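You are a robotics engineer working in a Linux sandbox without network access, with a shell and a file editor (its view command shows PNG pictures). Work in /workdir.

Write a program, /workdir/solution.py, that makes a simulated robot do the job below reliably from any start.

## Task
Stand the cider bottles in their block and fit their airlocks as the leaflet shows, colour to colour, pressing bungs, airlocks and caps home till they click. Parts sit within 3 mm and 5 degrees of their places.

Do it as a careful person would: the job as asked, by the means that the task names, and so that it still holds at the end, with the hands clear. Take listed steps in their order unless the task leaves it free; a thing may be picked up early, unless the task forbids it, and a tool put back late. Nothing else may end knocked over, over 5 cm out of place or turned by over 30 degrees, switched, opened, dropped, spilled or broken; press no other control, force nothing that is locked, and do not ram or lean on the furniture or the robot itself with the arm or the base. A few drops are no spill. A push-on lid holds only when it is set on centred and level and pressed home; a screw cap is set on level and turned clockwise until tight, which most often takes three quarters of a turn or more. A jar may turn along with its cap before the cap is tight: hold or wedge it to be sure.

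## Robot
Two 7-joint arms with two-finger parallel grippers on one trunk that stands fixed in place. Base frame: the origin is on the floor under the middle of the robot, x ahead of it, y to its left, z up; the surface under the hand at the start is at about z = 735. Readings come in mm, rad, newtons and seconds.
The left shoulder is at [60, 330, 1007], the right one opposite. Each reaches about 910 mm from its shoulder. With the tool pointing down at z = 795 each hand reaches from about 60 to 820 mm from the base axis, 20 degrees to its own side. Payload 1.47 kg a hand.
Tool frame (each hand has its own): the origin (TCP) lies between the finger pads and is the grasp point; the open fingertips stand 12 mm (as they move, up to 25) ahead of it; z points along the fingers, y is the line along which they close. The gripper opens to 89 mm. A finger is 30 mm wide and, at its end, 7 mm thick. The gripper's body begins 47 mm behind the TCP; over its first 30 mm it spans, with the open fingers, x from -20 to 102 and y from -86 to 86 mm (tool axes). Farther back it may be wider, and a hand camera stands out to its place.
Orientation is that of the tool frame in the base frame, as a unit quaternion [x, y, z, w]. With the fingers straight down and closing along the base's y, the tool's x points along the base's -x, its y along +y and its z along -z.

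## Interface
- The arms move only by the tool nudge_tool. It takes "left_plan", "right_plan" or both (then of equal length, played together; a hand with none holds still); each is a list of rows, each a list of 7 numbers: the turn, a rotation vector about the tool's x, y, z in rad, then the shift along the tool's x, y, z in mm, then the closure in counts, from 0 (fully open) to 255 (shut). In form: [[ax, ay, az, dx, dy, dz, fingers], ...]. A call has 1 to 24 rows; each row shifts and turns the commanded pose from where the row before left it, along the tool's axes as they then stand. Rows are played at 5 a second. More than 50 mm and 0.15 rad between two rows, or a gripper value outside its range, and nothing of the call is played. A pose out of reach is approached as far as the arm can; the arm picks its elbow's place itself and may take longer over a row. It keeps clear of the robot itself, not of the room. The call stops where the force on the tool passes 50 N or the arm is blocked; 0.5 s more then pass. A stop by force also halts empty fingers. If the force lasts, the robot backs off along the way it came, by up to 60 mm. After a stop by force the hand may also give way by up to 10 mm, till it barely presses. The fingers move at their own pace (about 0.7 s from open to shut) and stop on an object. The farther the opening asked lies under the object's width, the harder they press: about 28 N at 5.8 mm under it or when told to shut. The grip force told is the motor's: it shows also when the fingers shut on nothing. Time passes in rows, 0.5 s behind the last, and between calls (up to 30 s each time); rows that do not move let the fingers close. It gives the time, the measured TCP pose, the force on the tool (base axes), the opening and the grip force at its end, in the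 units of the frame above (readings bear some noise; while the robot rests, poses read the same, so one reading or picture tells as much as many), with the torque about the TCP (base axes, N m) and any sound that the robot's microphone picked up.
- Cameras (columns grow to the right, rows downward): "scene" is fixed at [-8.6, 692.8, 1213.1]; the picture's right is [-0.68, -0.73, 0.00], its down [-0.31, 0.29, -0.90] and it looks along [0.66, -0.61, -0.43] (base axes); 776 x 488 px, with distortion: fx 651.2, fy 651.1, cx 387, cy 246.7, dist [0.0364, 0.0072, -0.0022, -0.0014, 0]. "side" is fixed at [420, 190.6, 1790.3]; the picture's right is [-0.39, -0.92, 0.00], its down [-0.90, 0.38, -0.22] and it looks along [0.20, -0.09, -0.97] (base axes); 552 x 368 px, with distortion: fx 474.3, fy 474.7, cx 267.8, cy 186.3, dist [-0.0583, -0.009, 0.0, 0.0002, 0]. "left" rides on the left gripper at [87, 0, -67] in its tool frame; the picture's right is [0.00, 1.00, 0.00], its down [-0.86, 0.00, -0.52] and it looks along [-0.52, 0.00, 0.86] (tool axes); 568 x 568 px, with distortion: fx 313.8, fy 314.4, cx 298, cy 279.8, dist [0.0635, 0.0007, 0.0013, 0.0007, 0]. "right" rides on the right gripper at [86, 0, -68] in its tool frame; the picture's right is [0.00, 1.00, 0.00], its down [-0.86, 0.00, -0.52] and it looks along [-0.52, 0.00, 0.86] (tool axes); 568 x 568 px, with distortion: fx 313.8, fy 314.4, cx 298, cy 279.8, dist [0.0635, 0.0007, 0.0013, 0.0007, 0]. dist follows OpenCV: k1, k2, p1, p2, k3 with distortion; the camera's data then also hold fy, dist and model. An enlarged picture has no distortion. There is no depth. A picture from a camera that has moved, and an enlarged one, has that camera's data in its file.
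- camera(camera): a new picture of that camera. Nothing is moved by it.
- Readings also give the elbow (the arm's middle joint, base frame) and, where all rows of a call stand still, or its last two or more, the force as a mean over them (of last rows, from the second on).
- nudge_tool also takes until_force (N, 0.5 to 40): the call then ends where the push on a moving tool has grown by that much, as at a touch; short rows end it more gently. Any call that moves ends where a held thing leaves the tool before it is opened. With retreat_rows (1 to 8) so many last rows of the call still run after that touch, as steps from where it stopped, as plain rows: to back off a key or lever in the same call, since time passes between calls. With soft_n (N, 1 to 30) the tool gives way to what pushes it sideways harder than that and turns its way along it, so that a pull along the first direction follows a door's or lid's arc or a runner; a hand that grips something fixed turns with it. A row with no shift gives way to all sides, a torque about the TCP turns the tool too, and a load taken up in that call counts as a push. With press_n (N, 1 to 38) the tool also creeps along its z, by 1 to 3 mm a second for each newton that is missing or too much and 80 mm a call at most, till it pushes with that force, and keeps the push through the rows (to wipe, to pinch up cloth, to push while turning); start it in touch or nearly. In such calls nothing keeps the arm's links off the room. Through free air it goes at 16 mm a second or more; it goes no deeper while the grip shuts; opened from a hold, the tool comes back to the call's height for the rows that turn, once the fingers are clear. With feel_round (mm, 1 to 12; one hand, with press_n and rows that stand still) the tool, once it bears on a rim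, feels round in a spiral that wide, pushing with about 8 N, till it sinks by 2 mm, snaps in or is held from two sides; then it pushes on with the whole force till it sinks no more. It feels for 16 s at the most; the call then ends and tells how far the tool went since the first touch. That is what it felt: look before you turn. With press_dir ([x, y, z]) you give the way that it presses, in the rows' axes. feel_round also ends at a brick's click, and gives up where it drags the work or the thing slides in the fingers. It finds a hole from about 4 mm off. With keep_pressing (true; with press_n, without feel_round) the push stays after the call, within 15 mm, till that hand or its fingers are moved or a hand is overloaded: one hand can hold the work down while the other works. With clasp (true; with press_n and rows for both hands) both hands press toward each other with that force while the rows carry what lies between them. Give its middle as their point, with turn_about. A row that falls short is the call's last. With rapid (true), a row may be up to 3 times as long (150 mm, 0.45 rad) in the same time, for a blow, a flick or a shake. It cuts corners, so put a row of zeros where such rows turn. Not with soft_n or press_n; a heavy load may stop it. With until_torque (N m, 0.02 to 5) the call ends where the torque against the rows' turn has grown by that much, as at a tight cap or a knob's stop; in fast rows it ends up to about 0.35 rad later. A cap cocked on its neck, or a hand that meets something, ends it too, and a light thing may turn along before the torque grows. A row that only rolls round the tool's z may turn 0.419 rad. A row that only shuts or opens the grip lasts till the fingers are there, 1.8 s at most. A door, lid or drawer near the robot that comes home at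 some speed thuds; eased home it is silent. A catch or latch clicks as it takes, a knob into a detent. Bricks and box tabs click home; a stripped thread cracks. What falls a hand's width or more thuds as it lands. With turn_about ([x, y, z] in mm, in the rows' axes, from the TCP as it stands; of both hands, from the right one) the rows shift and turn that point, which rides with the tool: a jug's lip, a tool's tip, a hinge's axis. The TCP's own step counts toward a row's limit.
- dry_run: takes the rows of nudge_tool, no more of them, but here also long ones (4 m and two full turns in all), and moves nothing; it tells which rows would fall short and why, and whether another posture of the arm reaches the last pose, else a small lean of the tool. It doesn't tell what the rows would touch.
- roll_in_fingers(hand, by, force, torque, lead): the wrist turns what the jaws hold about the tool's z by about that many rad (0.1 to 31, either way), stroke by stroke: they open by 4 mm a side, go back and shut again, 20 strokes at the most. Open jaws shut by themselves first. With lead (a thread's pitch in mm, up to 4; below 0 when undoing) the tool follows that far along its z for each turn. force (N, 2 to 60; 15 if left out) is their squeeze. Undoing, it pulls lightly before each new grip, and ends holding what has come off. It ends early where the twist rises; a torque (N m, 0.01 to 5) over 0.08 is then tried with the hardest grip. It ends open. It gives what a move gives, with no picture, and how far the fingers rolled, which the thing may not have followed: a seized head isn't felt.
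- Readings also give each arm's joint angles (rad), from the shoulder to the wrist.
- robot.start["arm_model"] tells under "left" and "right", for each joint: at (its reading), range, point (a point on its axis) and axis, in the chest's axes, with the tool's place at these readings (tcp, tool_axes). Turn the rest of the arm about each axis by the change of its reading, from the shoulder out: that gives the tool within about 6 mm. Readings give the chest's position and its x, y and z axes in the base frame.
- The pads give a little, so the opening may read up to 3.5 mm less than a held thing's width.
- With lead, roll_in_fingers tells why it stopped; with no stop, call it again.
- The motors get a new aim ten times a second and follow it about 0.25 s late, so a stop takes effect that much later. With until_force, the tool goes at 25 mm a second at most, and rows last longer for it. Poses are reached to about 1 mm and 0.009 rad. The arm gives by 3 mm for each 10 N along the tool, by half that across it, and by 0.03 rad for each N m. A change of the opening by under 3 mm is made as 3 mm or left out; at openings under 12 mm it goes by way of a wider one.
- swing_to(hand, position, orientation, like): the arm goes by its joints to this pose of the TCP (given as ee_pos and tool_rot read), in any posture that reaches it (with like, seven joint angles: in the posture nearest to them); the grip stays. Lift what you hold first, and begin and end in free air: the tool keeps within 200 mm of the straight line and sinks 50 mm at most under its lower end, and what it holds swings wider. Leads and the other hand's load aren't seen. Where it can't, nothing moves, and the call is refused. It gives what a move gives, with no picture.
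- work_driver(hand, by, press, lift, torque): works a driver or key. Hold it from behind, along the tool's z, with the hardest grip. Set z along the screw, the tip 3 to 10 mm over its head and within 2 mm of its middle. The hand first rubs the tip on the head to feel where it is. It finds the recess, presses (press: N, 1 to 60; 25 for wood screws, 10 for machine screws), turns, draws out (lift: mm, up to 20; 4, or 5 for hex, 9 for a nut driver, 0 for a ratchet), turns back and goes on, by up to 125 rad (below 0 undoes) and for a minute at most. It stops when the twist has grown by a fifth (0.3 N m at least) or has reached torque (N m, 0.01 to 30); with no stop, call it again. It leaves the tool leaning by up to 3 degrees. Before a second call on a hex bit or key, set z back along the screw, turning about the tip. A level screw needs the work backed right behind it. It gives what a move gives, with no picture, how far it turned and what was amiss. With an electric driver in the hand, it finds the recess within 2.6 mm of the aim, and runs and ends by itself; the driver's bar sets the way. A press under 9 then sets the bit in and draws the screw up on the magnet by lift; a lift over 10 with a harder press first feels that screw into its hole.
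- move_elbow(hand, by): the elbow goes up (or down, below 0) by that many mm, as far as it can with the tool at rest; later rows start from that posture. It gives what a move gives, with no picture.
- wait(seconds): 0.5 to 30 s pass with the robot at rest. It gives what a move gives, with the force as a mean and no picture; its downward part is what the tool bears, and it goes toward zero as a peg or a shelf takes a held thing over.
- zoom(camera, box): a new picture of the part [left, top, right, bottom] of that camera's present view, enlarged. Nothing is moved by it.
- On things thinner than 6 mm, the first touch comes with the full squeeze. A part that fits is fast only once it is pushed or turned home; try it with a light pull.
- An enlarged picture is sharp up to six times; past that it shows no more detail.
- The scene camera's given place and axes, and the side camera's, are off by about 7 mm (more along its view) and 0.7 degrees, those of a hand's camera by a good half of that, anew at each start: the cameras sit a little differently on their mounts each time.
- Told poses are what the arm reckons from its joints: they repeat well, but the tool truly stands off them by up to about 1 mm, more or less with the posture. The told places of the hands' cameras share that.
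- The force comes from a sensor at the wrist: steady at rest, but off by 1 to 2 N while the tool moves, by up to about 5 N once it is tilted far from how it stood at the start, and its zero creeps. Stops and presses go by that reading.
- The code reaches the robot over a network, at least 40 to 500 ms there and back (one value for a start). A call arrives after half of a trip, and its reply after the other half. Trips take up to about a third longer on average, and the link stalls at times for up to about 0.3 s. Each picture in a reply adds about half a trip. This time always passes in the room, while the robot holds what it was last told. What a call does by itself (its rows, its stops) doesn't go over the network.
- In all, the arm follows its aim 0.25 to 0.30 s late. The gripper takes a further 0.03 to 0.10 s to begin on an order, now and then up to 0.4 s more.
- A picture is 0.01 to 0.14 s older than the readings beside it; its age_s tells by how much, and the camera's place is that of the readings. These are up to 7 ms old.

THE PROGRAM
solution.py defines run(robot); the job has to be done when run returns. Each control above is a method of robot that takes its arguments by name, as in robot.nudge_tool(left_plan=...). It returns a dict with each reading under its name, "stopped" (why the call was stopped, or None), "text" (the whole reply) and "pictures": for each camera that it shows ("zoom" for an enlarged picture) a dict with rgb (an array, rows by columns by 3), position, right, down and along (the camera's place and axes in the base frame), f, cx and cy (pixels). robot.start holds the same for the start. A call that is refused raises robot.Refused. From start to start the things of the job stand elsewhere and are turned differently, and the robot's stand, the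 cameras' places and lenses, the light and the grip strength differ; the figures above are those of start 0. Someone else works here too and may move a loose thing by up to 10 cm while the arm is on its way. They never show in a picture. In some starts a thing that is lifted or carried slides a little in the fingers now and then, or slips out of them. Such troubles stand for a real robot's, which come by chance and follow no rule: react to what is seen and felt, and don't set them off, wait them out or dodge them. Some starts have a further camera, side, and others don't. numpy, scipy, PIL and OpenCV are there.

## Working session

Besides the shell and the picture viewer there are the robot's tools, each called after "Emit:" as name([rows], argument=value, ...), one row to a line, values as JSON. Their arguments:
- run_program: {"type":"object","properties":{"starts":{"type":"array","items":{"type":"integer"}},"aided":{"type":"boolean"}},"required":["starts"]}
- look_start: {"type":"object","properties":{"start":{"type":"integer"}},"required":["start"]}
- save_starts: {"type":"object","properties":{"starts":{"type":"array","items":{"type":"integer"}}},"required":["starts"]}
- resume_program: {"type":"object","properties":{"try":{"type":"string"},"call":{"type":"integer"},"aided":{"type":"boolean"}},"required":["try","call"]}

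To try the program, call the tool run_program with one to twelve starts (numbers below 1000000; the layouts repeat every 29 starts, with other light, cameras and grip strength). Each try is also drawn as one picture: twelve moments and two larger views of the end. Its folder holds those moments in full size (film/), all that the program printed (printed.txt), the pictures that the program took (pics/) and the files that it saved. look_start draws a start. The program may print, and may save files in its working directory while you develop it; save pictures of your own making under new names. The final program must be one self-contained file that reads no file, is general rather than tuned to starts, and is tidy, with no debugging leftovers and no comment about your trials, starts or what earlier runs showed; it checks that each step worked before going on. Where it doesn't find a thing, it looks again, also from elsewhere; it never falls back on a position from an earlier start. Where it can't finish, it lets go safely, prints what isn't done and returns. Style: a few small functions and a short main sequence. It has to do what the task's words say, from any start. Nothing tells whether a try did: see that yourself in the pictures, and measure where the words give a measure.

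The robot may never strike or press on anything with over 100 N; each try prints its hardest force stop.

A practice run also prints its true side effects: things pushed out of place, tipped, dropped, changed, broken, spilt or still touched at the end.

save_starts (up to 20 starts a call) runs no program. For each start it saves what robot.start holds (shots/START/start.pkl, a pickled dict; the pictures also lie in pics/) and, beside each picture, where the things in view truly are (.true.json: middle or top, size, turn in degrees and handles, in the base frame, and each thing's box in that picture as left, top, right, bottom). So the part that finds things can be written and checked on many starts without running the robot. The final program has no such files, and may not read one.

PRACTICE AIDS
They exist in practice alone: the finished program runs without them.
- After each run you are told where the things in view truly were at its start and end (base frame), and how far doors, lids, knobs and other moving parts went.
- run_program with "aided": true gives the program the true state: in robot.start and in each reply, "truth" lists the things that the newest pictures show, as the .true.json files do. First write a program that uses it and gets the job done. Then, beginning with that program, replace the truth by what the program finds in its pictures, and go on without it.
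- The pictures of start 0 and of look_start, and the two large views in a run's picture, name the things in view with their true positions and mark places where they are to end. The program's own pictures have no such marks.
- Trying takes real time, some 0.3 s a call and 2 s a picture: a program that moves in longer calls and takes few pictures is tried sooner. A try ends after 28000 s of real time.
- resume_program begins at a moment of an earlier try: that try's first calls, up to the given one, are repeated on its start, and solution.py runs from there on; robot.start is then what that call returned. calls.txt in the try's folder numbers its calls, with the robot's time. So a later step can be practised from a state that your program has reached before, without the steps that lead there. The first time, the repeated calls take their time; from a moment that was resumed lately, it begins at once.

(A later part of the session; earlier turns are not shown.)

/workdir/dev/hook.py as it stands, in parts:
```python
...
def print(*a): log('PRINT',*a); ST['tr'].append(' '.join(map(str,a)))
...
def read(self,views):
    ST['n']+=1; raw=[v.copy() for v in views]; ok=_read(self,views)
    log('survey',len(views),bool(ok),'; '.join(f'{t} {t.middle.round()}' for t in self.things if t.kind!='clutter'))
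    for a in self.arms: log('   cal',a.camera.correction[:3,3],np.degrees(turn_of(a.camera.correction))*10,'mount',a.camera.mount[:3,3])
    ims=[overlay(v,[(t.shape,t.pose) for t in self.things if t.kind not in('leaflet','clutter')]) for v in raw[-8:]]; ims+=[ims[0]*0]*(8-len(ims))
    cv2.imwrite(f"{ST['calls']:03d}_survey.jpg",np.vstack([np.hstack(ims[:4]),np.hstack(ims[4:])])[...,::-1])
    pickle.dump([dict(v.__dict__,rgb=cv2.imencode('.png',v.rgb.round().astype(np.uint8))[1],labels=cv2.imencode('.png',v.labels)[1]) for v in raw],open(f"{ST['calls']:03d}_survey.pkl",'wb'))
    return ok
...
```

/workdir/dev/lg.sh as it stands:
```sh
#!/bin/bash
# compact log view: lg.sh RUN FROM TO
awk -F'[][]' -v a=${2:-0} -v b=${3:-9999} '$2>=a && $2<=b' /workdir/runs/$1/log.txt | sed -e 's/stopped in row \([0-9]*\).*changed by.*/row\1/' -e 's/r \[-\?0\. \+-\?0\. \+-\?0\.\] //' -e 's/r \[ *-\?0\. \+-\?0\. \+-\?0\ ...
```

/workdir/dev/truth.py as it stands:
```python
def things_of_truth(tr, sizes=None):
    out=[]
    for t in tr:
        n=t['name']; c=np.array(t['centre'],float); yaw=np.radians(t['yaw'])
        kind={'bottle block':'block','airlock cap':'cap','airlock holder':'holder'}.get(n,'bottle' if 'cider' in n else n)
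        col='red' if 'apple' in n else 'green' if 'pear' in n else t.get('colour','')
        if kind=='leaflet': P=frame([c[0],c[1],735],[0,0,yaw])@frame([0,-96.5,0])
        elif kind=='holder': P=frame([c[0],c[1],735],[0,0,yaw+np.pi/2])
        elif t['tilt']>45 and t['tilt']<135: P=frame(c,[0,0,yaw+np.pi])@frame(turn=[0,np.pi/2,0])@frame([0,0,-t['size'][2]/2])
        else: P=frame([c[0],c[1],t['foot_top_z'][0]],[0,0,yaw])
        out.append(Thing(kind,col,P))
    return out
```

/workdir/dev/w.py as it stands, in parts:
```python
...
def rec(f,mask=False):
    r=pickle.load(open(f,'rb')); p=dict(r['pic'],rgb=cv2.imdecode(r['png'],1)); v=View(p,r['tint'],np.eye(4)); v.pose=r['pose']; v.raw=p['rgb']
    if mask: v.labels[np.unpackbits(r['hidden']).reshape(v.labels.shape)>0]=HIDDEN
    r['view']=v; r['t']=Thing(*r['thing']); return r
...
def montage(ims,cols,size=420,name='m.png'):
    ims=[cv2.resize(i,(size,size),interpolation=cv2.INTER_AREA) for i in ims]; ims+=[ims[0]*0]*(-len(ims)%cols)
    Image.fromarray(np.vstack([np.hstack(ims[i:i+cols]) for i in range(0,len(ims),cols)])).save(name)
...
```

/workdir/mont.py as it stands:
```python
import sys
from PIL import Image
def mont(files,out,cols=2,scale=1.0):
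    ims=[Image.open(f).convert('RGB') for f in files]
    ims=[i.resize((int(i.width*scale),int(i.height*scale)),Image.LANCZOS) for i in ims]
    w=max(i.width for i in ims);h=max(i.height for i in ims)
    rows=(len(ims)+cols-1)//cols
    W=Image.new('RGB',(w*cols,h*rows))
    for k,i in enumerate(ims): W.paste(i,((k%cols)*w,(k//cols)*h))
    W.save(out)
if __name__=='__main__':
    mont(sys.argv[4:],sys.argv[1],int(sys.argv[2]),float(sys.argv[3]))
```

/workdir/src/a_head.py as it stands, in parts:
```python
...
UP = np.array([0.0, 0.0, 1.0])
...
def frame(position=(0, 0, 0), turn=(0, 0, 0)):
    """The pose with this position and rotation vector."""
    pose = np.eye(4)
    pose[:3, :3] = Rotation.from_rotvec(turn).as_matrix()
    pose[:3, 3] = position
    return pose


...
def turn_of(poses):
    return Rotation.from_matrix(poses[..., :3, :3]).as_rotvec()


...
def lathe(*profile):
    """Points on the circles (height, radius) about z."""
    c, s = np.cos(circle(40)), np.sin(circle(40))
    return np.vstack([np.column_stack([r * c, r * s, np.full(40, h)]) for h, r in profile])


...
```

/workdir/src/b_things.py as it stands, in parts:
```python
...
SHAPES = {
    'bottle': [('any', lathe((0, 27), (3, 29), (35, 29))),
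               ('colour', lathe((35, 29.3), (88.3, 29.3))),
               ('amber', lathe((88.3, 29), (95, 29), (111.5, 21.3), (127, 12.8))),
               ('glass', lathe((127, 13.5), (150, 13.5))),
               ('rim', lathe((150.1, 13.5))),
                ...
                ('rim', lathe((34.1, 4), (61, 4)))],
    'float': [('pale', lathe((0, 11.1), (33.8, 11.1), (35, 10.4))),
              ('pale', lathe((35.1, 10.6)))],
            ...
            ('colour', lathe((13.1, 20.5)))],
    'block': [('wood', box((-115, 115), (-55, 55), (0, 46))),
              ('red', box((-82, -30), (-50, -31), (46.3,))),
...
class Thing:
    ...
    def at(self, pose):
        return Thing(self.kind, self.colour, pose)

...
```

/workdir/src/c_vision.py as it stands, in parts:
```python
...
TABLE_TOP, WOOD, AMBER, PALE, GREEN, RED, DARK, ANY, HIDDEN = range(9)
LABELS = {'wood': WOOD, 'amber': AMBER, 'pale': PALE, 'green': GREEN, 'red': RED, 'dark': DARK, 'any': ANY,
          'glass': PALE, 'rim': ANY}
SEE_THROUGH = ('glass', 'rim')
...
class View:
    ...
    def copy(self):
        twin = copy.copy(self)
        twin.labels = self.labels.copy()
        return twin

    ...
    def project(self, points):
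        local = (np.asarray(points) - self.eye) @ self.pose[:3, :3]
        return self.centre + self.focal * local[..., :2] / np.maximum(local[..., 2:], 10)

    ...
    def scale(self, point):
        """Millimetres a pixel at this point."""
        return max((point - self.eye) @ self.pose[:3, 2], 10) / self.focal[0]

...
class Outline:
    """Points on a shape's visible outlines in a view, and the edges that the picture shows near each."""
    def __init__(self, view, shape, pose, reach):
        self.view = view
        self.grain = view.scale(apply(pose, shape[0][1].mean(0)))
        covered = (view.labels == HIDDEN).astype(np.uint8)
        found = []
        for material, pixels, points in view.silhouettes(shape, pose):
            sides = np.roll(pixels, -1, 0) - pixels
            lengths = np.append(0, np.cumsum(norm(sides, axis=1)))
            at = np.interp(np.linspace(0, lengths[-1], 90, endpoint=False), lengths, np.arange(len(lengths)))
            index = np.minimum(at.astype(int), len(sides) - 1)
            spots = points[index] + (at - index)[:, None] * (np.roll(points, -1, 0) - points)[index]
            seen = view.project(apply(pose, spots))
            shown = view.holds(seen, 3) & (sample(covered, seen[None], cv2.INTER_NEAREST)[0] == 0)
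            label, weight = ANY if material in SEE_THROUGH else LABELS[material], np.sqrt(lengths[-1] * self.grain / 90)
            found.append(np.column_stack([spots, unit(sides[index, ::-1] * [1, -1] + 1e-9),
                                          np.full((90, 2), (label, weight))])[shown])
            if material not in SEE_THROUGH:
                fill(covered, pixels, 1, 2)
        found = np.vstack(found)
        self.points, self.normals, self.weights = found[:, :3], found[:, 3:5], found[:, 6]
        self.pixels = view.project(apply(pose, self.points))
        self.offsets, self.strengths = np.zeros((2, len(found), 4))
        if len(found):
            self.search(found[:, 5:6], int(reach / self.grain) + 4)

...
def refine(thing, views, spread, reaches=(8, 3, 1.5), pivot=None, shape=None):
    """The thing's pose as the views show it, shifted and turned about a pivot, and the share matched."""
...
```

View /workdir/runs/015_start5/film.png

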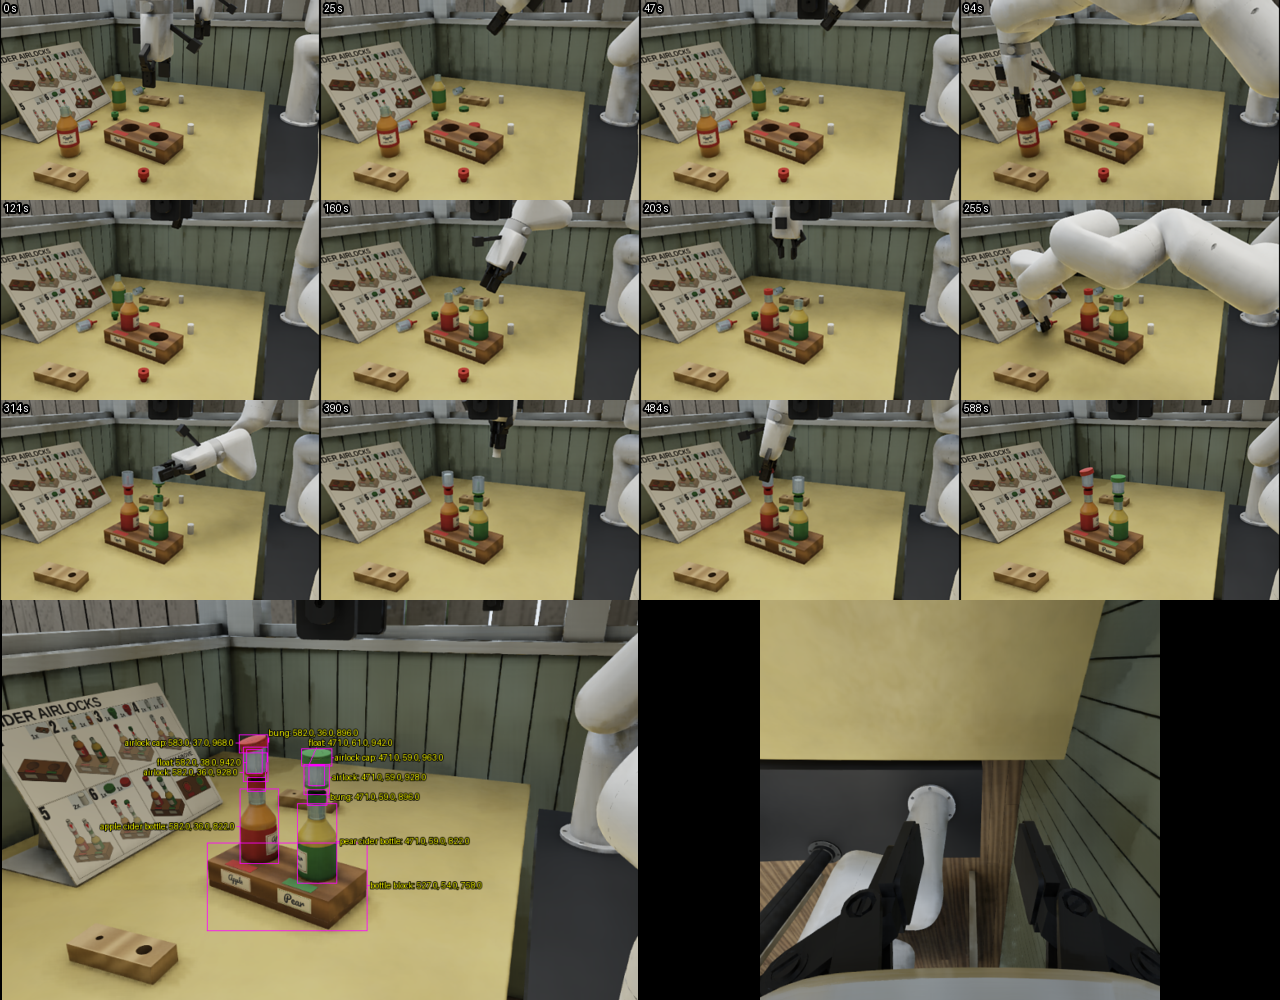

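```bash
cd /workdir/runs/015_start5; python3 ../../mont.py /workdir/m.png 4 0.6 192_grip_float.jpg 216_grip_float.jpg 221_grip_float.jpg 237_grip_cap.jpg 247_grip_cap.jpg 307_grip_cap.jpg 296_grip_cap.jpg 266_loc_cap.jpg; cd /workdir; for s in 3 14; do dev/lg.sh 015_start$s | grep -A14 -E "pick (float|.* cap)" | grep -v -E "loc (float|.* cap)|let_go|^--" | cut -c1-130; done
```

```text
[184] == pick float [540.9 -76.4 752.5] right cost 1.1 phi -0 
[190] bore float sh0.11
[196] grip float d [-0.9 -0.6 1.9] r [ 0.5 1.6 -0. ] sh0.51 n1 w22.5 err[-1.3 0.6 -1.3] tilt2/1
[202] loc red airlock d [-2.3 3.3 -1. ] r [0.1 0. 0. ] sh0.62 n1 w22.5 err[-2.1 1.3 1.1] tilt0/0
[205] grip float d [ 1.8 0.2 -0.6] r [-0. -0.7 -0. ] sh0.61 n1 w22.5 err[-1.2 1.1 -0.5] tilt1/2
[207] inserted float rel seat [-0.8 -0.2 18.1] w 22.5 t 640
[210] == pick float [528.5 111.8 752.5] right cost 1.1 phi -15 
[217] bore float sh0.09
[223] grip float d [ 2. -0.7 -1.6] r [ 0.6 -3.2 0.2] sh0.48 n1 w22.5 err[0.5 3.2 2.9] tilt3/1
[227] loc green airlock d [-0.7 1. 1.4] r [-1. 0.5 0. ] sh0.78 n1 w22.5 err[0.1 0. 1.8] tilt1/0
[230] grip float d [-0.1 -0.2 -0.1] r [ 0.1 0.1 -0. ] sh0.61 n1 w22.5 err[2. 1.3 3.5] tilt0/3
[232] inserted float rel seat [-0. -0.1 19.6] w 22.5 t 696
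[235] == pick red cap [446.8 44. 741.5] right cost 0.5 phi -0 
[241] bore red cap sh0.04
[247] grip red cap d [-1.3 0.3 2.8] r [-0.1 -6.8 -0. ] sh0.56 n1 w42.9 err[-0.4 -0.1 -1.7] tilt7/0
[251] loc red airlock d [1.5 0.2 0.4] r [-0.4 0.1 0. ] sh0.73 n1 w42.9 err[-0.5 1.5 1.5] tilt0/0
[254] grip red cap d [-1.7 -0.4 -0.1] r [ 0.1 -0.8 -0. ] sh0.59 n1 w42.9 err[-0.5 1. -1.8] tilt1/7
[256] r uf4 F [-0.2 0.2 -0.1] w 42.9 z 992.4 row8
[258] grip red cap d [ 1.5 -0.3 -1.2] r [-0. -9.1 0. ] sh0.72 n1 w42.9 err[ 0.4 0.9 -1.1] tilt9/3
[260] loc red airlock d [-0.2 -0.2 0.3] r [-0.4 0.3 0. ] sh0.75 n1 w42.9 err[-0.7 1.3 1.9] tilt1/0
[263] grip red cap d [-0.4 -0. -0.1] r [ 0. -0.5 -0. ] sh0.70 n1 w42.9 err[ 0.4 0.7 -1.3] tilt0/7
[265] r uf4 F [-0.7 -0.3 0. ] w 42.9 z 986.6 row9
[265] inserted red cap rel seat [0.2 0.2 0.4] w 42.9 t 767
[266] r P20 F [-2.4 -1. 19.2] w 42.9 z 983.6 snap 
[269] == pick green cap [ 669. -401.5 741.5] right cost 1.3 phi -15 
[275] bore green cap sh0.05
[281] grip green cap d [-0.3 0.4 1.5] r [-0.2 -6.5 -0.1] sh0.75 n1 w41.7 err[ 0.2 -0.5 -0.7] tilt7/0
[286] loc green airlock d [-0.4 0.5 0.4] r [ 0.7 0.3 -0. ] sh0.68 n1 w41.7 err[-0.3 0.5 2.2] tilt1/0
[289] grip green cap d [-1.4 -0.8 0.3] r [ 0.1 -0.7 0.3] sh0.73 n1 w41.7 err[ 0.5 1.2 -0.7] tilt1/6
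[291] r uf4 F [-0.4 0. 0.8] w 41.7 z 990.9 row9
[291] inserted green cap rel seat [0.2 0.2 0.9] w 41.7 t 828
[292] r P20 F [-2.1 -0.8 18.3] w 41.7 z 987.1 snap 
[296] cpu 75 wall 847
[179] == pick float [719.6 82.9 752.5] left cost 2.2 phi -0 
[187] bore float sh0.14
[193] grip float d [ 0.3 -0. 0.3] r [ 0.1 -1.8 0. ] sh0.61 n1 w22.5 err[1.5 1.6 0.5] tilt2/1
[198] loc red airlock d [-0. -1.4 0.6] r [0. 0.2 0. ] sh0.64 n1 w22.5 err[0.1 0.7 0.3] tilt0/0
[201] grip float d [-1.5 -0.4 1. ] r [0.4 2. 0.1] sh0.57 n1 w22.5 err[ 1.1 0.3 -0.1] tilt2/2
[203] inserted float rel seat [-0.1 0.4 18.9] w 22.5 t 636
[206] == pick float [418.6 152.8 752.5] right cost 1.1 phi -15 
[212] bore float sh0.11
[218] grip float d [-0.4 -0.1 1.7] r [-0. 0.5 0. ] sh0.54 n1 w22.8 err[ 0.6 0.3 -0.4] tilt1/0
[223] loc green airlock d [0.5 0. 1.1] r [-0.1 -0.1 0. ] sh0.68 n1 w22.8 err[ 0.9 -0.7 1.2] tilt0/0
[226] grip float d [-1. 0.7 0.5] r [-0.2 1.4 -0.3] sh0.64 n1 w22.8 err[-0.9 -0.8 -0.8] tilt1/1
[228] inserted float rel seat [-0.6 -0.1 19.5] w 22.8 t 691
[231] == pick red cap [355. 222.6 741.5] left cost 1.0 phi -0 
[236] bore red cap sh0.02
[242] grip red cap d [-1.3 -0.1 2.6] r [-0. -6.9 0. ] sh0.51 n1 w42.5 err[ 0.2 1.3 -2.7] tilt7/0
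[245] loc red airlock d [-0.8 -0.5 0.4] r [0.6 0. 0. ] sh0.63 n1 w42.5 err[-0.8 0.2 0.7] tilt1/0
[248] grip red cap d [-2. 0.5 -0. ] r [-0. -0.6 -0. ] sh0.54 n1 w42.5 err[-1. 1. -2.6] tilt1/7
[250] l uf4 F [0. 0.2 0.3] w 42.0 z 994.8 row7
[252] grip red cap d [-0.4 0.4 0. ] r [-0.1 -3.1 -0. ] sh0.57 n1 w42.0 err[-0.3 0.4 -3.4] tilt3/5
[254] loc red airlock d [ 0.8 -0. 0.4] r [-0.3 -0. -0. ] sh0.67 n1 w42.0 err[-0. 0.2 1.1] tilt0/0
[257] grip red cap d [ 0.6 -0.3 -0.2] r [0. 0.1 0. ] sh0.57 n1 w42.0 err[-0.3 0.4 -2.7] tilt0/8
[259] l uf4 F [-0.1 0.1 0.3] w 42.0 z 994.9 row7
[260] l {'press_n': 10, 'feel_round': 4} F [0.3 0.1 1.6] w 42.0 z 985.1 stopped in row 8 (left hand): it sank and bears again, or 
[260] inserted red cap rel seat [-0.8 0.4 -1.5] w 42.0 t 793
[261] l P20 F [-2.4 0.5 19.6] w 42.0 z 983.1 snap 
[264] == pick green cap [524.7 -41.1 741.5] left cost 1.3 phi 15 
[270] bore green cap sh0.04
[276] grip green cap d [ 0.7 1.4 -0.4] r [0. 0.3 0.4] sh0.75 n1 w42.0 err[-3.5 1.4 0.2] tilt0/0
[280] loc green airlock d [-2. 1.9 -0.5] r [ 0.1 -0.4 0. ] sh0.73 n1 w42.0 err[-2.1 1.2 0.7] tilt0/0
[283] grip green cap d [ 0.1 0.1 -0. ] r [-0.1 -0.1 0. ] sh0.67 n1 w42.0 err[-3.3 1.5 -0.2] tilt0/1
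[285] l uf4 F [-0.1 0.1 0.4] w 42.0 z 993.8 row7
[287] grip green cap d [-0. -0.2 -0.3] r [ 0.2 1.5 -0.1] sh0.68 n1 w42.0 err[-3.3 1.8 -0.2] tilt2/1
[289] loc green airlock d [-0. -0. -0.] sh0.74 n1 w42.0 err[-2.1 1.2 0.6] tilt0/0
[292] grip green cap d [-0.4 0.3 0.1] r [-0. -0.1 0.1] sh0.66 n1 w42.0 err[-2.3 1.2 0.2] tilt0/0
[294] l uf4 F [-0.2 0.2 0.9] w 42.0 z 986.5 row9
[294] inserted green cap rel seat [-0.3 0.1 1.3] w 42.0 t 884
[295] l P20 F [-2.1 1.8 18.9] w 42.0 z 985.1 snap 
```

View /workdir/m.png

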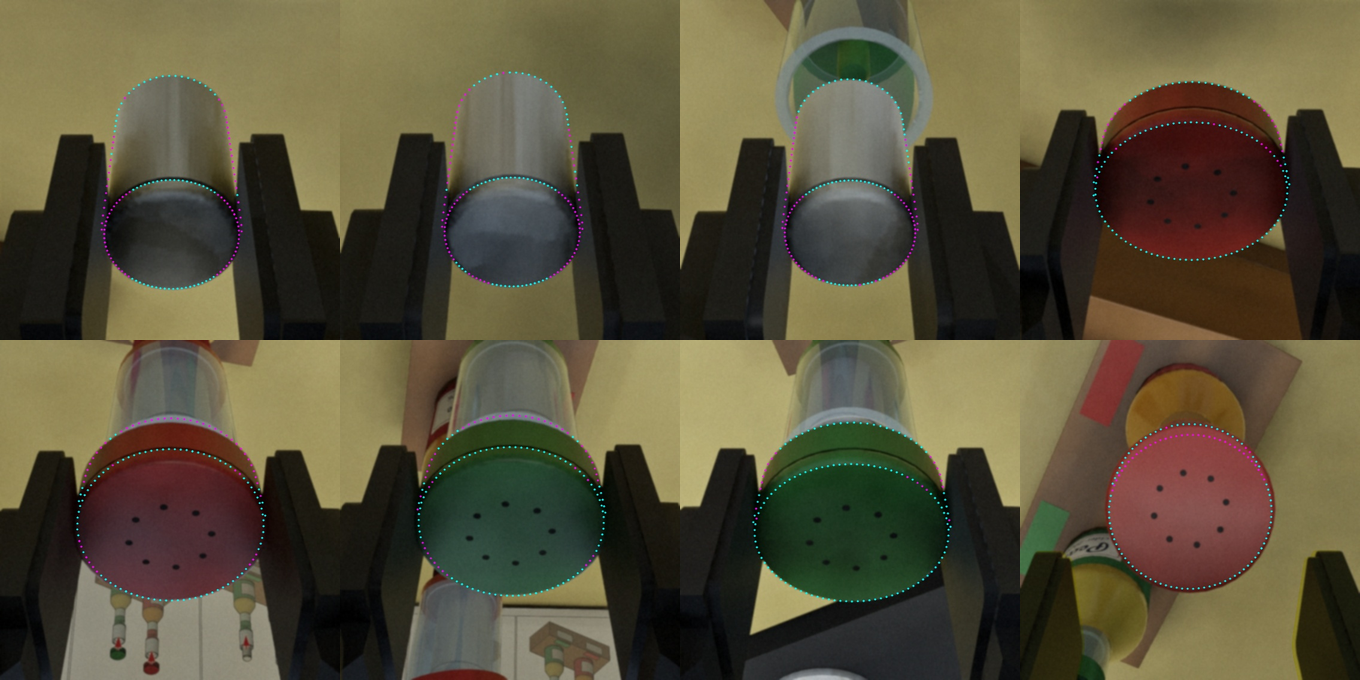

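```bash
cd /workdir; cat > dev/y1.py <<'E'
exec(open('/workdir/dev/w.py').read())
ims=[]
for f in sys.argv[2:]:
    r=rec(glob.glob(f'/workdir/runs/{f}_*.pkl')[0]); v=r['view']; t=r['t'].at(r['result'])
    c=v.project(t.middle); h=int(float(sys.argv[1])/v.scale(t.middle))
    im=cv2.getRectSubPix(v.raw,(2*h,2*h),tuple(map(float,c))); im=(255*(im/255/np.percentile(im/255,99)).clip(0,1)**.7).astype(np.uint8); ims.append(cv2.resize(im,(460,460),interpolation=cv2.INTER_CUBIC))
montage(ims,3,460)
E
python3 dev/y1.py 26 015_start5/237 015_start5/307 015_start3/281 015_start14/276 015_start5/192 015_start14/193
```

```text
(no output)
```

View /workdir/m.png

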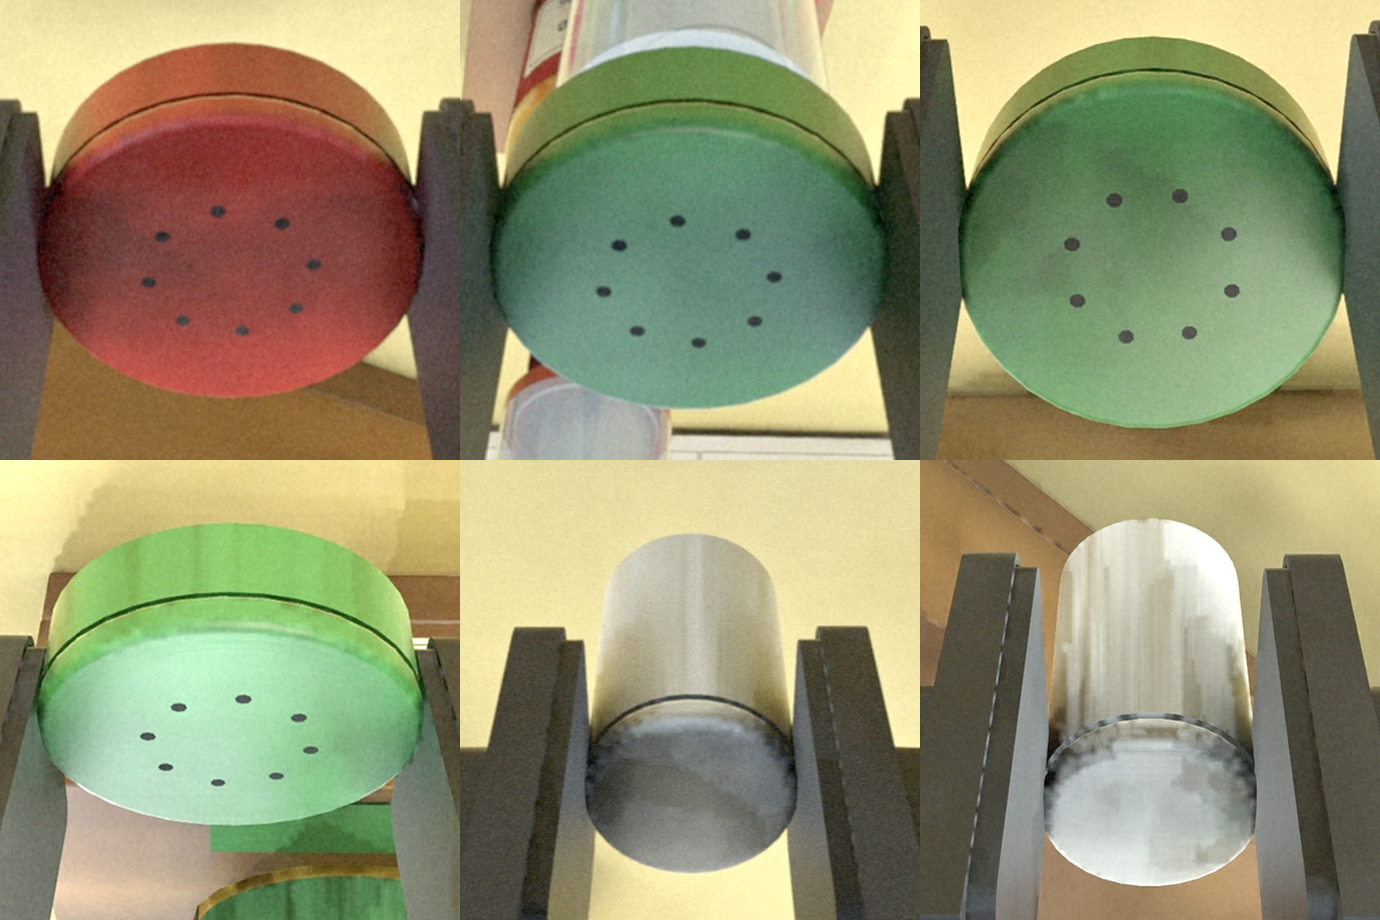

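```bash
cd /workdir; python3 - <<'E'
s=open('src/c_vision.py').read()
s=s.replace("""            label, weight = ANY if material in SEE_THROUGH else LABELS[material], np.sqrt(lengths[-1] * self.grain / 90)
""","""            label = ANY if LABELS[material] == PALE else LABELS[material]
            weight = np.sqrt(lengths[-1] * self.grain / 90)
""")
open('src/c_vision.py','w').write(s)
E
cat > dev/y4.py <<'E'
exec(open('/workdir/dev/w.py').read())
from scipy.optimize import minimize
kind=sys.argv[1]; R=[]
for f in sorted(glob.glob(f'/workdir/runs/015*/*_grip_{kind}.pkl')):
    r=rec(f); t=r['t']; tr=min([x for x in r['truth'] if x['name'].endswith(kind)],key=lambda x:norm(t.middle-x['centre']))
    if tr['tilt']<1.3 and np.degrees(np.arccos(t.pose[2,2]))<1.5:
        r['t']=t.at(frame(t.middle-t.height/2*UP)); R.append(r)
print(len(R))
def shape(p):
    if kind=='cap':
        r,zs,rd,ch,r0=p; return [('colour',lathe((0,r0),(zs,r))),('colour',lathe((zs,rd),(13-ch,rd),(13-.3*ch,rd-.3*ch),(13,rd-ch)))]
    r,zs,rd,ch,r0=p; return [('pale',lathe((0,r0),(zs,r))),('pale',lathe((zs,rd),(35-ch,rd),(35-.3*ch,rd-.3*ch),(35,rd-ch)))]
def score(p,show=False):
    SHAPES[kind]=shape(p); out=[]
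    for r in R:
        pose,sh=refine(r['t'],[r['view']],(3,3,3,.01,.01,0),(6,2,1)); o=Outline(r['view'],r['t'].shape,pose,1.)
        out.append((o.strengths/(1+(o.offsets/.3)**2)).max(1)@o.weights/o.weights.sum())
        if show: print(f'{sh:.2f}',(pose-r['t'].pose)[:3,3],np.degrees(turn_of(pose)))
    return np.mean(out)
p=np.array({'cap':[21,9,21,1,21],'float':[11,31.5,11,1,11]}[kind],float)
for it in range(2):
  for i,st in ((1,.4),(0,.2),(2,.2),(3,.4),(4,.2)):
    c=[]
    for d in (-2,-1,0,1,2):
        q=p.copy(); q[i]+=d*st/(it+1); c.append((score(q),q))
    p=max(c,key=first)[1]; print(i,[round(float(x[0]),3) for x in c],p,flush=True)
score(p,True)
E
export OMP_NUM_THREADS=1; python3 dev/y4.py cap > /tmp/a.txt & python3 dev/y4.py float; wait; cat /tmp/a.txt
```

```text
12
1 [0.76, 0.766, 0.766, 0.77, 0.746] [11.  31.9 11.   1.  11. ]
0 [0.743, 0.756, 0.77, 0.769, 0.747] [11.  31.9 11.   1.  11. ]
2 [0.684, 0.752, 0.77, 0.744, 0.71] [11.  31.9 11.   1.  11. ]
3 [0.75, 0.765, 0.77, 0.764, 0.753] [11.  31.9 11.   1.  11. ]
4 [0.733, 0.754, 0.77, 0.774, 0.758] [11.  31.9 11.   1.  11.2]
1 [0.778, 0.779, 0.774, 0.762, 0.741] [11.  31.7 11.   1.  11.2]
0 [0.765, 0.773, 0.779, 0.782, 0.779] [11.1 31.7 11.   1.  11.2]
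2 [0.743, 0.77, 0.782, 0.783, 0.771] [11.1 31.7 11.1  1.  11.2]
3 [0.777, 0.781, 0.783, 0.78, 0.779] [11.1 31.7 11.1  1.  11.2]
4 [0.764, 0.777, 0.783, 0.784, 0.776] [11.1 31.7 11.1  1.  11.3]
0.89 [ 1.03  0.13 -1.1 ] [0.35 0.15 0.  ]
0.78 [-1.01  0.28  0.64] [0.06 0.12 0.  ]
0.83 [-1.43 -0.71  0.08] [-0.13 -0.19  0.  ]
0.76 [-0.7   0.2  -0.35] [-0.21  0.01  0.  ]
0.77 [-0.6   0.77  0.4 ] [ 0.27 -0.1   0.  ]
0.89 [-0.66 -0.46 -0.89] [0.15 0.41 0.  ]
0.84 [ 0.02  0.06 -1.64] [-0.18  0.16  0.  ]
0.87 [ 0.23 -0.75  0.59] [-0.29  0.22  0.  ]
0.81 [-0.65  0.44 -1.04] [0.46 0.19 0.  ]
0.79 [-0.57  0.67  0.14] [-0.05  0.66  0.  ]
0.82 [-0.89  0.56 -0.27] [0.17 0.09 0.  ]
0.76 [-0.18 -0.38 -0.31] [ 0.01 -0.09  0.  ]
20
1 [0.644, 0.706, 0.719, 0.71, 0.696] [21.  9. 21.  1. 21.]
0 [0.72, 0.719, 0.719, 0.717, 0.712] [20.6  9.  21.   1.  21. ]
2 [0.691, 0.709, 0.72, 0.711, 0.657] [20.6  9.  21.   1.  21. ]
3 [0.705, 0.707, 0.72, 0.717, 0.708] [20.6  9.  21.   1.  21. ]
4 [0.682, 0.717, 0.72, 0.705, 0.7] [20.6  9.  21.   1.  21. ]
1 [0.709, 0.714, 0.72, 0.714, 0.711] [20.6  9.  21.   1.  21. ]
0 [0.721, 0.718, 0.72, 0.72, 0.719] [20.4  9.  21.   1.  21. ]
2 [0.708, 0.703, 0.721, 0.725, 0.712] [20.4  9.  21.1  1.  21. ]
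3 [0.72, 0.723, 0.725, 0.726, 0.72] [20.4  9.  21.1  1.2 21. ]
4 [0.7, 0.719, 0.726, 0.716, 0.709] [20.4  9.  21.1  1.2 21. ]
0.78 [0.46 0.22 1.  ] [-0.02 -0.03  0.  ]
0.76 [-0.69 -0.35 -2.2 ] [ 0.09 -0.03  0.  ]
0.79 [-1.25  0.14  0.37] [0.01 0.01 0.  ]
0.77 [-1.35  1.09  0.1 ] [ 0.2  -0.32  0.  ]
0.77 [-0.73  0.44  0.16] [-0.02  0.05  0.  ]
0.79 [-1.55 -0.27 -0.07] [0.05 0.02 0.  ]
0.83 [0.08 0.16 0.18] [-0.01  0.07  0.  ]
0.83 [-0.74  1.46  0.35] [ 0.05 -0.26  0.  ]
0.71 [-0.    0.07 -0.16] [ 0.04 -0.17  0.  ]
0.70 [ 0.12 -0.21  0.36] [-0.06  0.51  0.  ]
0.69 [ 0.6   0.35 -0.15] [-0.01 -0.09  0.  ]
0.81 [-0.46  0.19 -0.28] [0.02 0.03 0.  ]
0.75 [-0.66 -0.16 -0.31] [-0.24 -0.02  0.  ]
0.73 [-0.38 -0.35  0.08] [0.24 0.12 0.  ]
0.66 [-0.4  -0.43 -0.69] [ 0.   -0.17  0.  ]
0.65 [-0.75 -0.41  2.74] [0.03 0.14 0.  ]
0.81 [-0.11  0.44  0.39] [ 0.03 -0.12  0.  ]
0.82 [-0.14 -0.65  0.28] [-0.27  0.03  0.  ]
0.80 [-0.21  0.42  0.93] [0.22 0.35 0.  ]
0.76 [-0.63 -0.02 -0.39] [-0.03 -0.35  0.  ]
```

```bash
cd /workdir; python3 - <<'E'
s=open('src/b_things.py').read()
a=s.index("    'float': [('pale'"); b=s.index("    'block': [")
s=s[:a]+"""    'float': [('pale', lathe((0, 11.2), (31.7, 11.1))),
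              ('pale', lathe((31.7, 11.1), (34, 11.1), (34.7, 10.8), (35, 10.1)))],
    'cap': [('colour', lathe((0, 21), (9, 21))),
            ('colour', lathe((9, 21.1), (11.9, 21.1), (12.7, 20.7), (13, 20)))],
"""+s[b:]
open('src/b_things.py','w').write(s)
E
cat > dev/y5.py <<'E'
exec(open('/workdir/dev/w.py').read())
kind,tag=sys.argv[1:3]; out=[]
for f in sorted(sum([glob.glob(f'/workdir/runs/{d}/*_{tag}_{kind}.pkl') for d in sys.argv[3:]],[])):
    r=rec(f,True); t=r['t']; v=r['view']; tr=min([x for x in r['truth'] if x['name'].endswith(kind)],key=lambda x:norm(t.middle-x['centre']))
    pose,sh=refine(t,[v],r['spread'],r['reaches'],r['pivot']); tl=np.degrees(np.arccos(pose[2,2]))
    out.append(f"{f.split('start')[1][:6]} {sh:.2f} {tl:.1f}/{tr['tilt']:.0f} {(t.at(pose).middle-tr['centre']).round(1)}")
for i in range(0,len(out),3): print(' | '.join(out[i:i+3]))
E
export OMP_NUM_THREADS=1; python3 dev/y5.py cap grip '015*';  python3 dev/y5.py float grip '015*'; python3 dev/y5.py cap loc '015*';  python3 dev/y5.py float loc '015*'
```

```text
0/043_ 0.78 0.9/0 [ 0.6  1.6 -0.8] | 0/049_ 0.75 2.0/0 [-0.6  2.2  0.5] | 0/384_ 0.77 0.1/0 [-0.7  2.2 -0.2]
0/394_ 0.78 0.9/1 [-2.3  0.4 -1.1] | 0/414_ 0.78 0.2/0 [-0.4  2.9 -0.8] | 0/423_ 0.80 0.3/0 [ 0.7  0.3 -0.8]
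14/242 0.84 0.1/0 [ 1.2  2.3 -0.1] | 14/248 0.85 6.5/7 [-0.6 -0.9  1.1] | 14/252 0.85 4.2/5 [ 0.1 -1.2 -0.1]
14/257 0.83 7.3/8 [ 0.8 -0.1  0.3] | 14/276 0.82 0.4/0 [-3.3  1.5  0.2] | 14/283 0.71 0.5/1 [-3.2  1.5 -0.4]
14/287 0.72 1.3/1 [-3.3  1.8 -0.2] | 14/292 0.70 0.6/0 [-2.3  1.2  0.2] | 3/247_ 0.81 0.0/0 [-0.6 -1.2  0.7]
3/254_ 0.85 6.6/7 [0.7 1.5 1.3] | 3/258_ 0.80 1.1/3 [1.  1.1 0.9] | 3/263_ 0.79 7.9/7 [0.8 0.8 0.9]
3/281_ 0.74 1.0/0 [ 0.  -0.7  0.9] | 3/289_ 0.79 5.8/6 [0.6 1.3 0.7] | 5/237_ 0.72 0.6/0 [-0.1 -0.7  1. ]
5/247_ 0.69 0.4/0 [-2.7  0.5  0.2] | 5/251_ 0.63 0.7/1 [-2.   0.5  0.3] | 5/258_ 0.77 9.0/8 [-0.1  0.8  1.7]
5/287_ 0.81 0.2/0 [0.1 2.4 1.1] | 5/296_ 0.81 0.4/1 [ 0.2 -0.1  0.6] | 5/300_ 0.81 0.9/0 [-0.7  0.4  1.1]
5/307_ 0.75 0.8/1 [-2.4  0.5  0.8]
0/253_ 0.89 0.4/0 [ 1.6 -0.4  1.4] | 0/261_ 0.89 1.5/2 [0.9 0.5 2. ] | 0/265_ 0.88 0.4/13 [-1.9 -2.3  0.4]
0/273_ 0.87 0.6/14 [-2.3 -2.1  0. ] | 0/277_ 0.87 0.9/15 [-2.  -1.9 -0.1] | 0/285_ 0.88 0.9/15 [-2.7 -2.   0.1]
0/289_ 0.88 0.2/14 [-2.2 -1.9  0.1] | 0/295_ 0.79 0.9/15 [-1.3  3.6 -0.6] | 0/334_ 0.78 0.1/0 [-0.8  0.8 -2. ]
0/342_ 0.83 0.2/0 [-1.1  1.3 -2.4] | 0/360_ 0.76 0.2/0 [-0.4  1.1 -1.6] | 0/368_ 0.76 0.6/1 [-0.4  2.1 -1. ]
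14/193 0.89 0.5/1 [0.9 1.  0. ] | 14/201 0.81 1.8/2 [1.1 0.4 0.1] | 14/218 0.84 0.4/0 [ 0.6  0.3 -0.2]
14/226 0.88 0.4/1 [-0.1 -0.4  0.8] | 3/196_ 0.82 0.8/1 [-0.7  0.9 -0.4] | 3/205_ 0.85 1.1/2 [-1.4  1.1 -0. ]
3/223_ 0.81 1.1/1 [-0.4  2.4  1.2] | 3/230_ 0.91 2.5/3 [1.  1.  1.9] | 5/192_ 0.84 1.4/0 [-0.6 -0.8 -0.2]
5/200_ 0.84 5.0/6 [-0.1  0.6  1.2] | 5/216_ 0.76 0.3/0 [0.1 1.1 0.1] | 5/221_ 0.84 4.6/6 [-0.1  1.2  0.5]
0/037_ 0.92 0.0/0 [1.2 1.5 0.2] | 0/040_ 0.69 0.0/0 [1.2 1.6 0.2] | 0/378_ 0.71 0.0/0 [-0.7  2.1 -0.3]
0/381_ 0.77 0.0/0 [-0.4  2.3 -0.3] | 0/400_ 0.73 0.0/0 [-1.1 -0.  -1.8] | 0/408_ 0.67 nan/0 [-0.7  2.2 -1. ]
0/411_ 0.73 nan/0 [-0.3  2.4 -0.3] | 0/429_ 0.83 0.0/0 [0.4 0.9 0. ] | 14/236 0.77 0.0/0 [1.2 1.9 0.9]
14/239 0.80 0.0/0 [1.7 2.1 0.9] | 14/264 0.83 0.0/0 [-0.2 -0.3  1. ] | 14/270 0.84 0.0/0 [-2.6  1.9  0.9]
14/273 0.81 0.0/0 [-3.3  1.7  0.7] | 14/298 0.86 0.0/0 [-2.5  0.9  0.2] | 3/241_ 0.69 0.0/0 [-0.3  0.7  0.8]
3/244_ 0.70 0.0/0 [-0.3  0.3  0.5] | 3/269_ 0.74 0.0/0 [-0.1  1.2  1.5] | 3/275_ 0.73 nan/0 [-0.3  0.5  0.3]
3/278_ 0.73 nan/0 [-0.2 -0.   1. ] | 3/295_ 0.83 0.0/0 [0.4 0.9 2.1] | 5/231_ 0.70 nan/0 [-1.4  0.1  0.8]
5/234_ 0.73 nan/0 [-0.9 -0.8  1.2] | 5/266_ 0.56 0.0/14 [-0.7 -0.  -2.2] | 5/269_ 0.55 0.0/14 [-1.7 -0.5 -1.4]
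5/281_ 0.76 0.0/0 [-0.7  2.1  0.8] | 5/284_ 0.79 0.0/0 [-0.6  2.5  1.4] | 5/314_ 0.73 0.0/0 [-1.7  0.7  1.1]
0/247_ 0.94 0.0/0 [ 0.4 -0.1  0.7] | 0/250_ 0.76 0.0/0 [1.  0.3 1.7] | 0/328_ 0.74 0.0/0 [-0.5  0.1 -0.5]
0/331_ 0.85 0.0/0 [-0.5  0.6 -1. ] | 0/347_ 0.62 0.0/0 [-1.7  1.4 -1.4] | 0/354_ 0.73 0.0/0 [-0.4  1.2  0.1]
0/357_ 0.81 0.0/0 [-0.7  1.6 -0.9] | 0/373_ 0.61 0.0/0 [-1.6  1.9 -0.4] | 14/187 0.88 0.0/0 [0.4 1.  0.6]
14/190 0.84 0.0/0 [1.1 1.2 0.8] | 14/206 0.79 0.0/0 [0.4 0.6 0.5] | 14/212 0.84 nan/0 [0.4 0.9 1.2]
14/215 0.82 nan/0 [0.3 0.5 0.9] | 14/231 0.84 0.0/0 [-0.2 -0.8  1.1] | 3/190_ 0.82 0.0/0 [0.2 1.4 0.8]
3/193_ 0.83 0.0/0 [0.4 1.3 0.2] | 3/210_ 0.66 0.0/0 [-2.4  0.5  1. ] | 3/217_ 0.81 nan/0 [-0.4  2.2  0.8]
3/220_ 0.81 nan/0 [-0.   2.1  1. ] | 3/235_ 0.82 0.0/0 [0.3 0.9 1.8] | 5/186_ 0.77 nan/0 [-1.1 -0.1  0.5]
5/189_ 0.87 nan/0 [-0.9 -0.1  0.2] | 5/205_ 0.74 0.0/0 [-0.4  1.1  1.3] | 5/210_ 0.76 0.0/0 [-0.   0.9  0.8]
5/213_ 0.75 0.0/0 [0.1 1.  0.4] | 5/226_ 0.67 0.0/0 [-1.2  1.   1.4]/workdir/dev/y5.py:5: RuntimeWarning: invalid value encountered in arccos
  pose,sh=refine(t,[v],r['spread'],r['reaches'],r['pivot']); tl=np.degrees(np.arccos(pose[2,2]))
/workdir/dev/y5.py:5: RuntimeWarning: invalid value encountered in arccos
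  pose,sh=refine(t,[v],r['spread'],r['reaches'],r['pivot']); tl=np.degrees(np.arccos(pose[2,2]))
```

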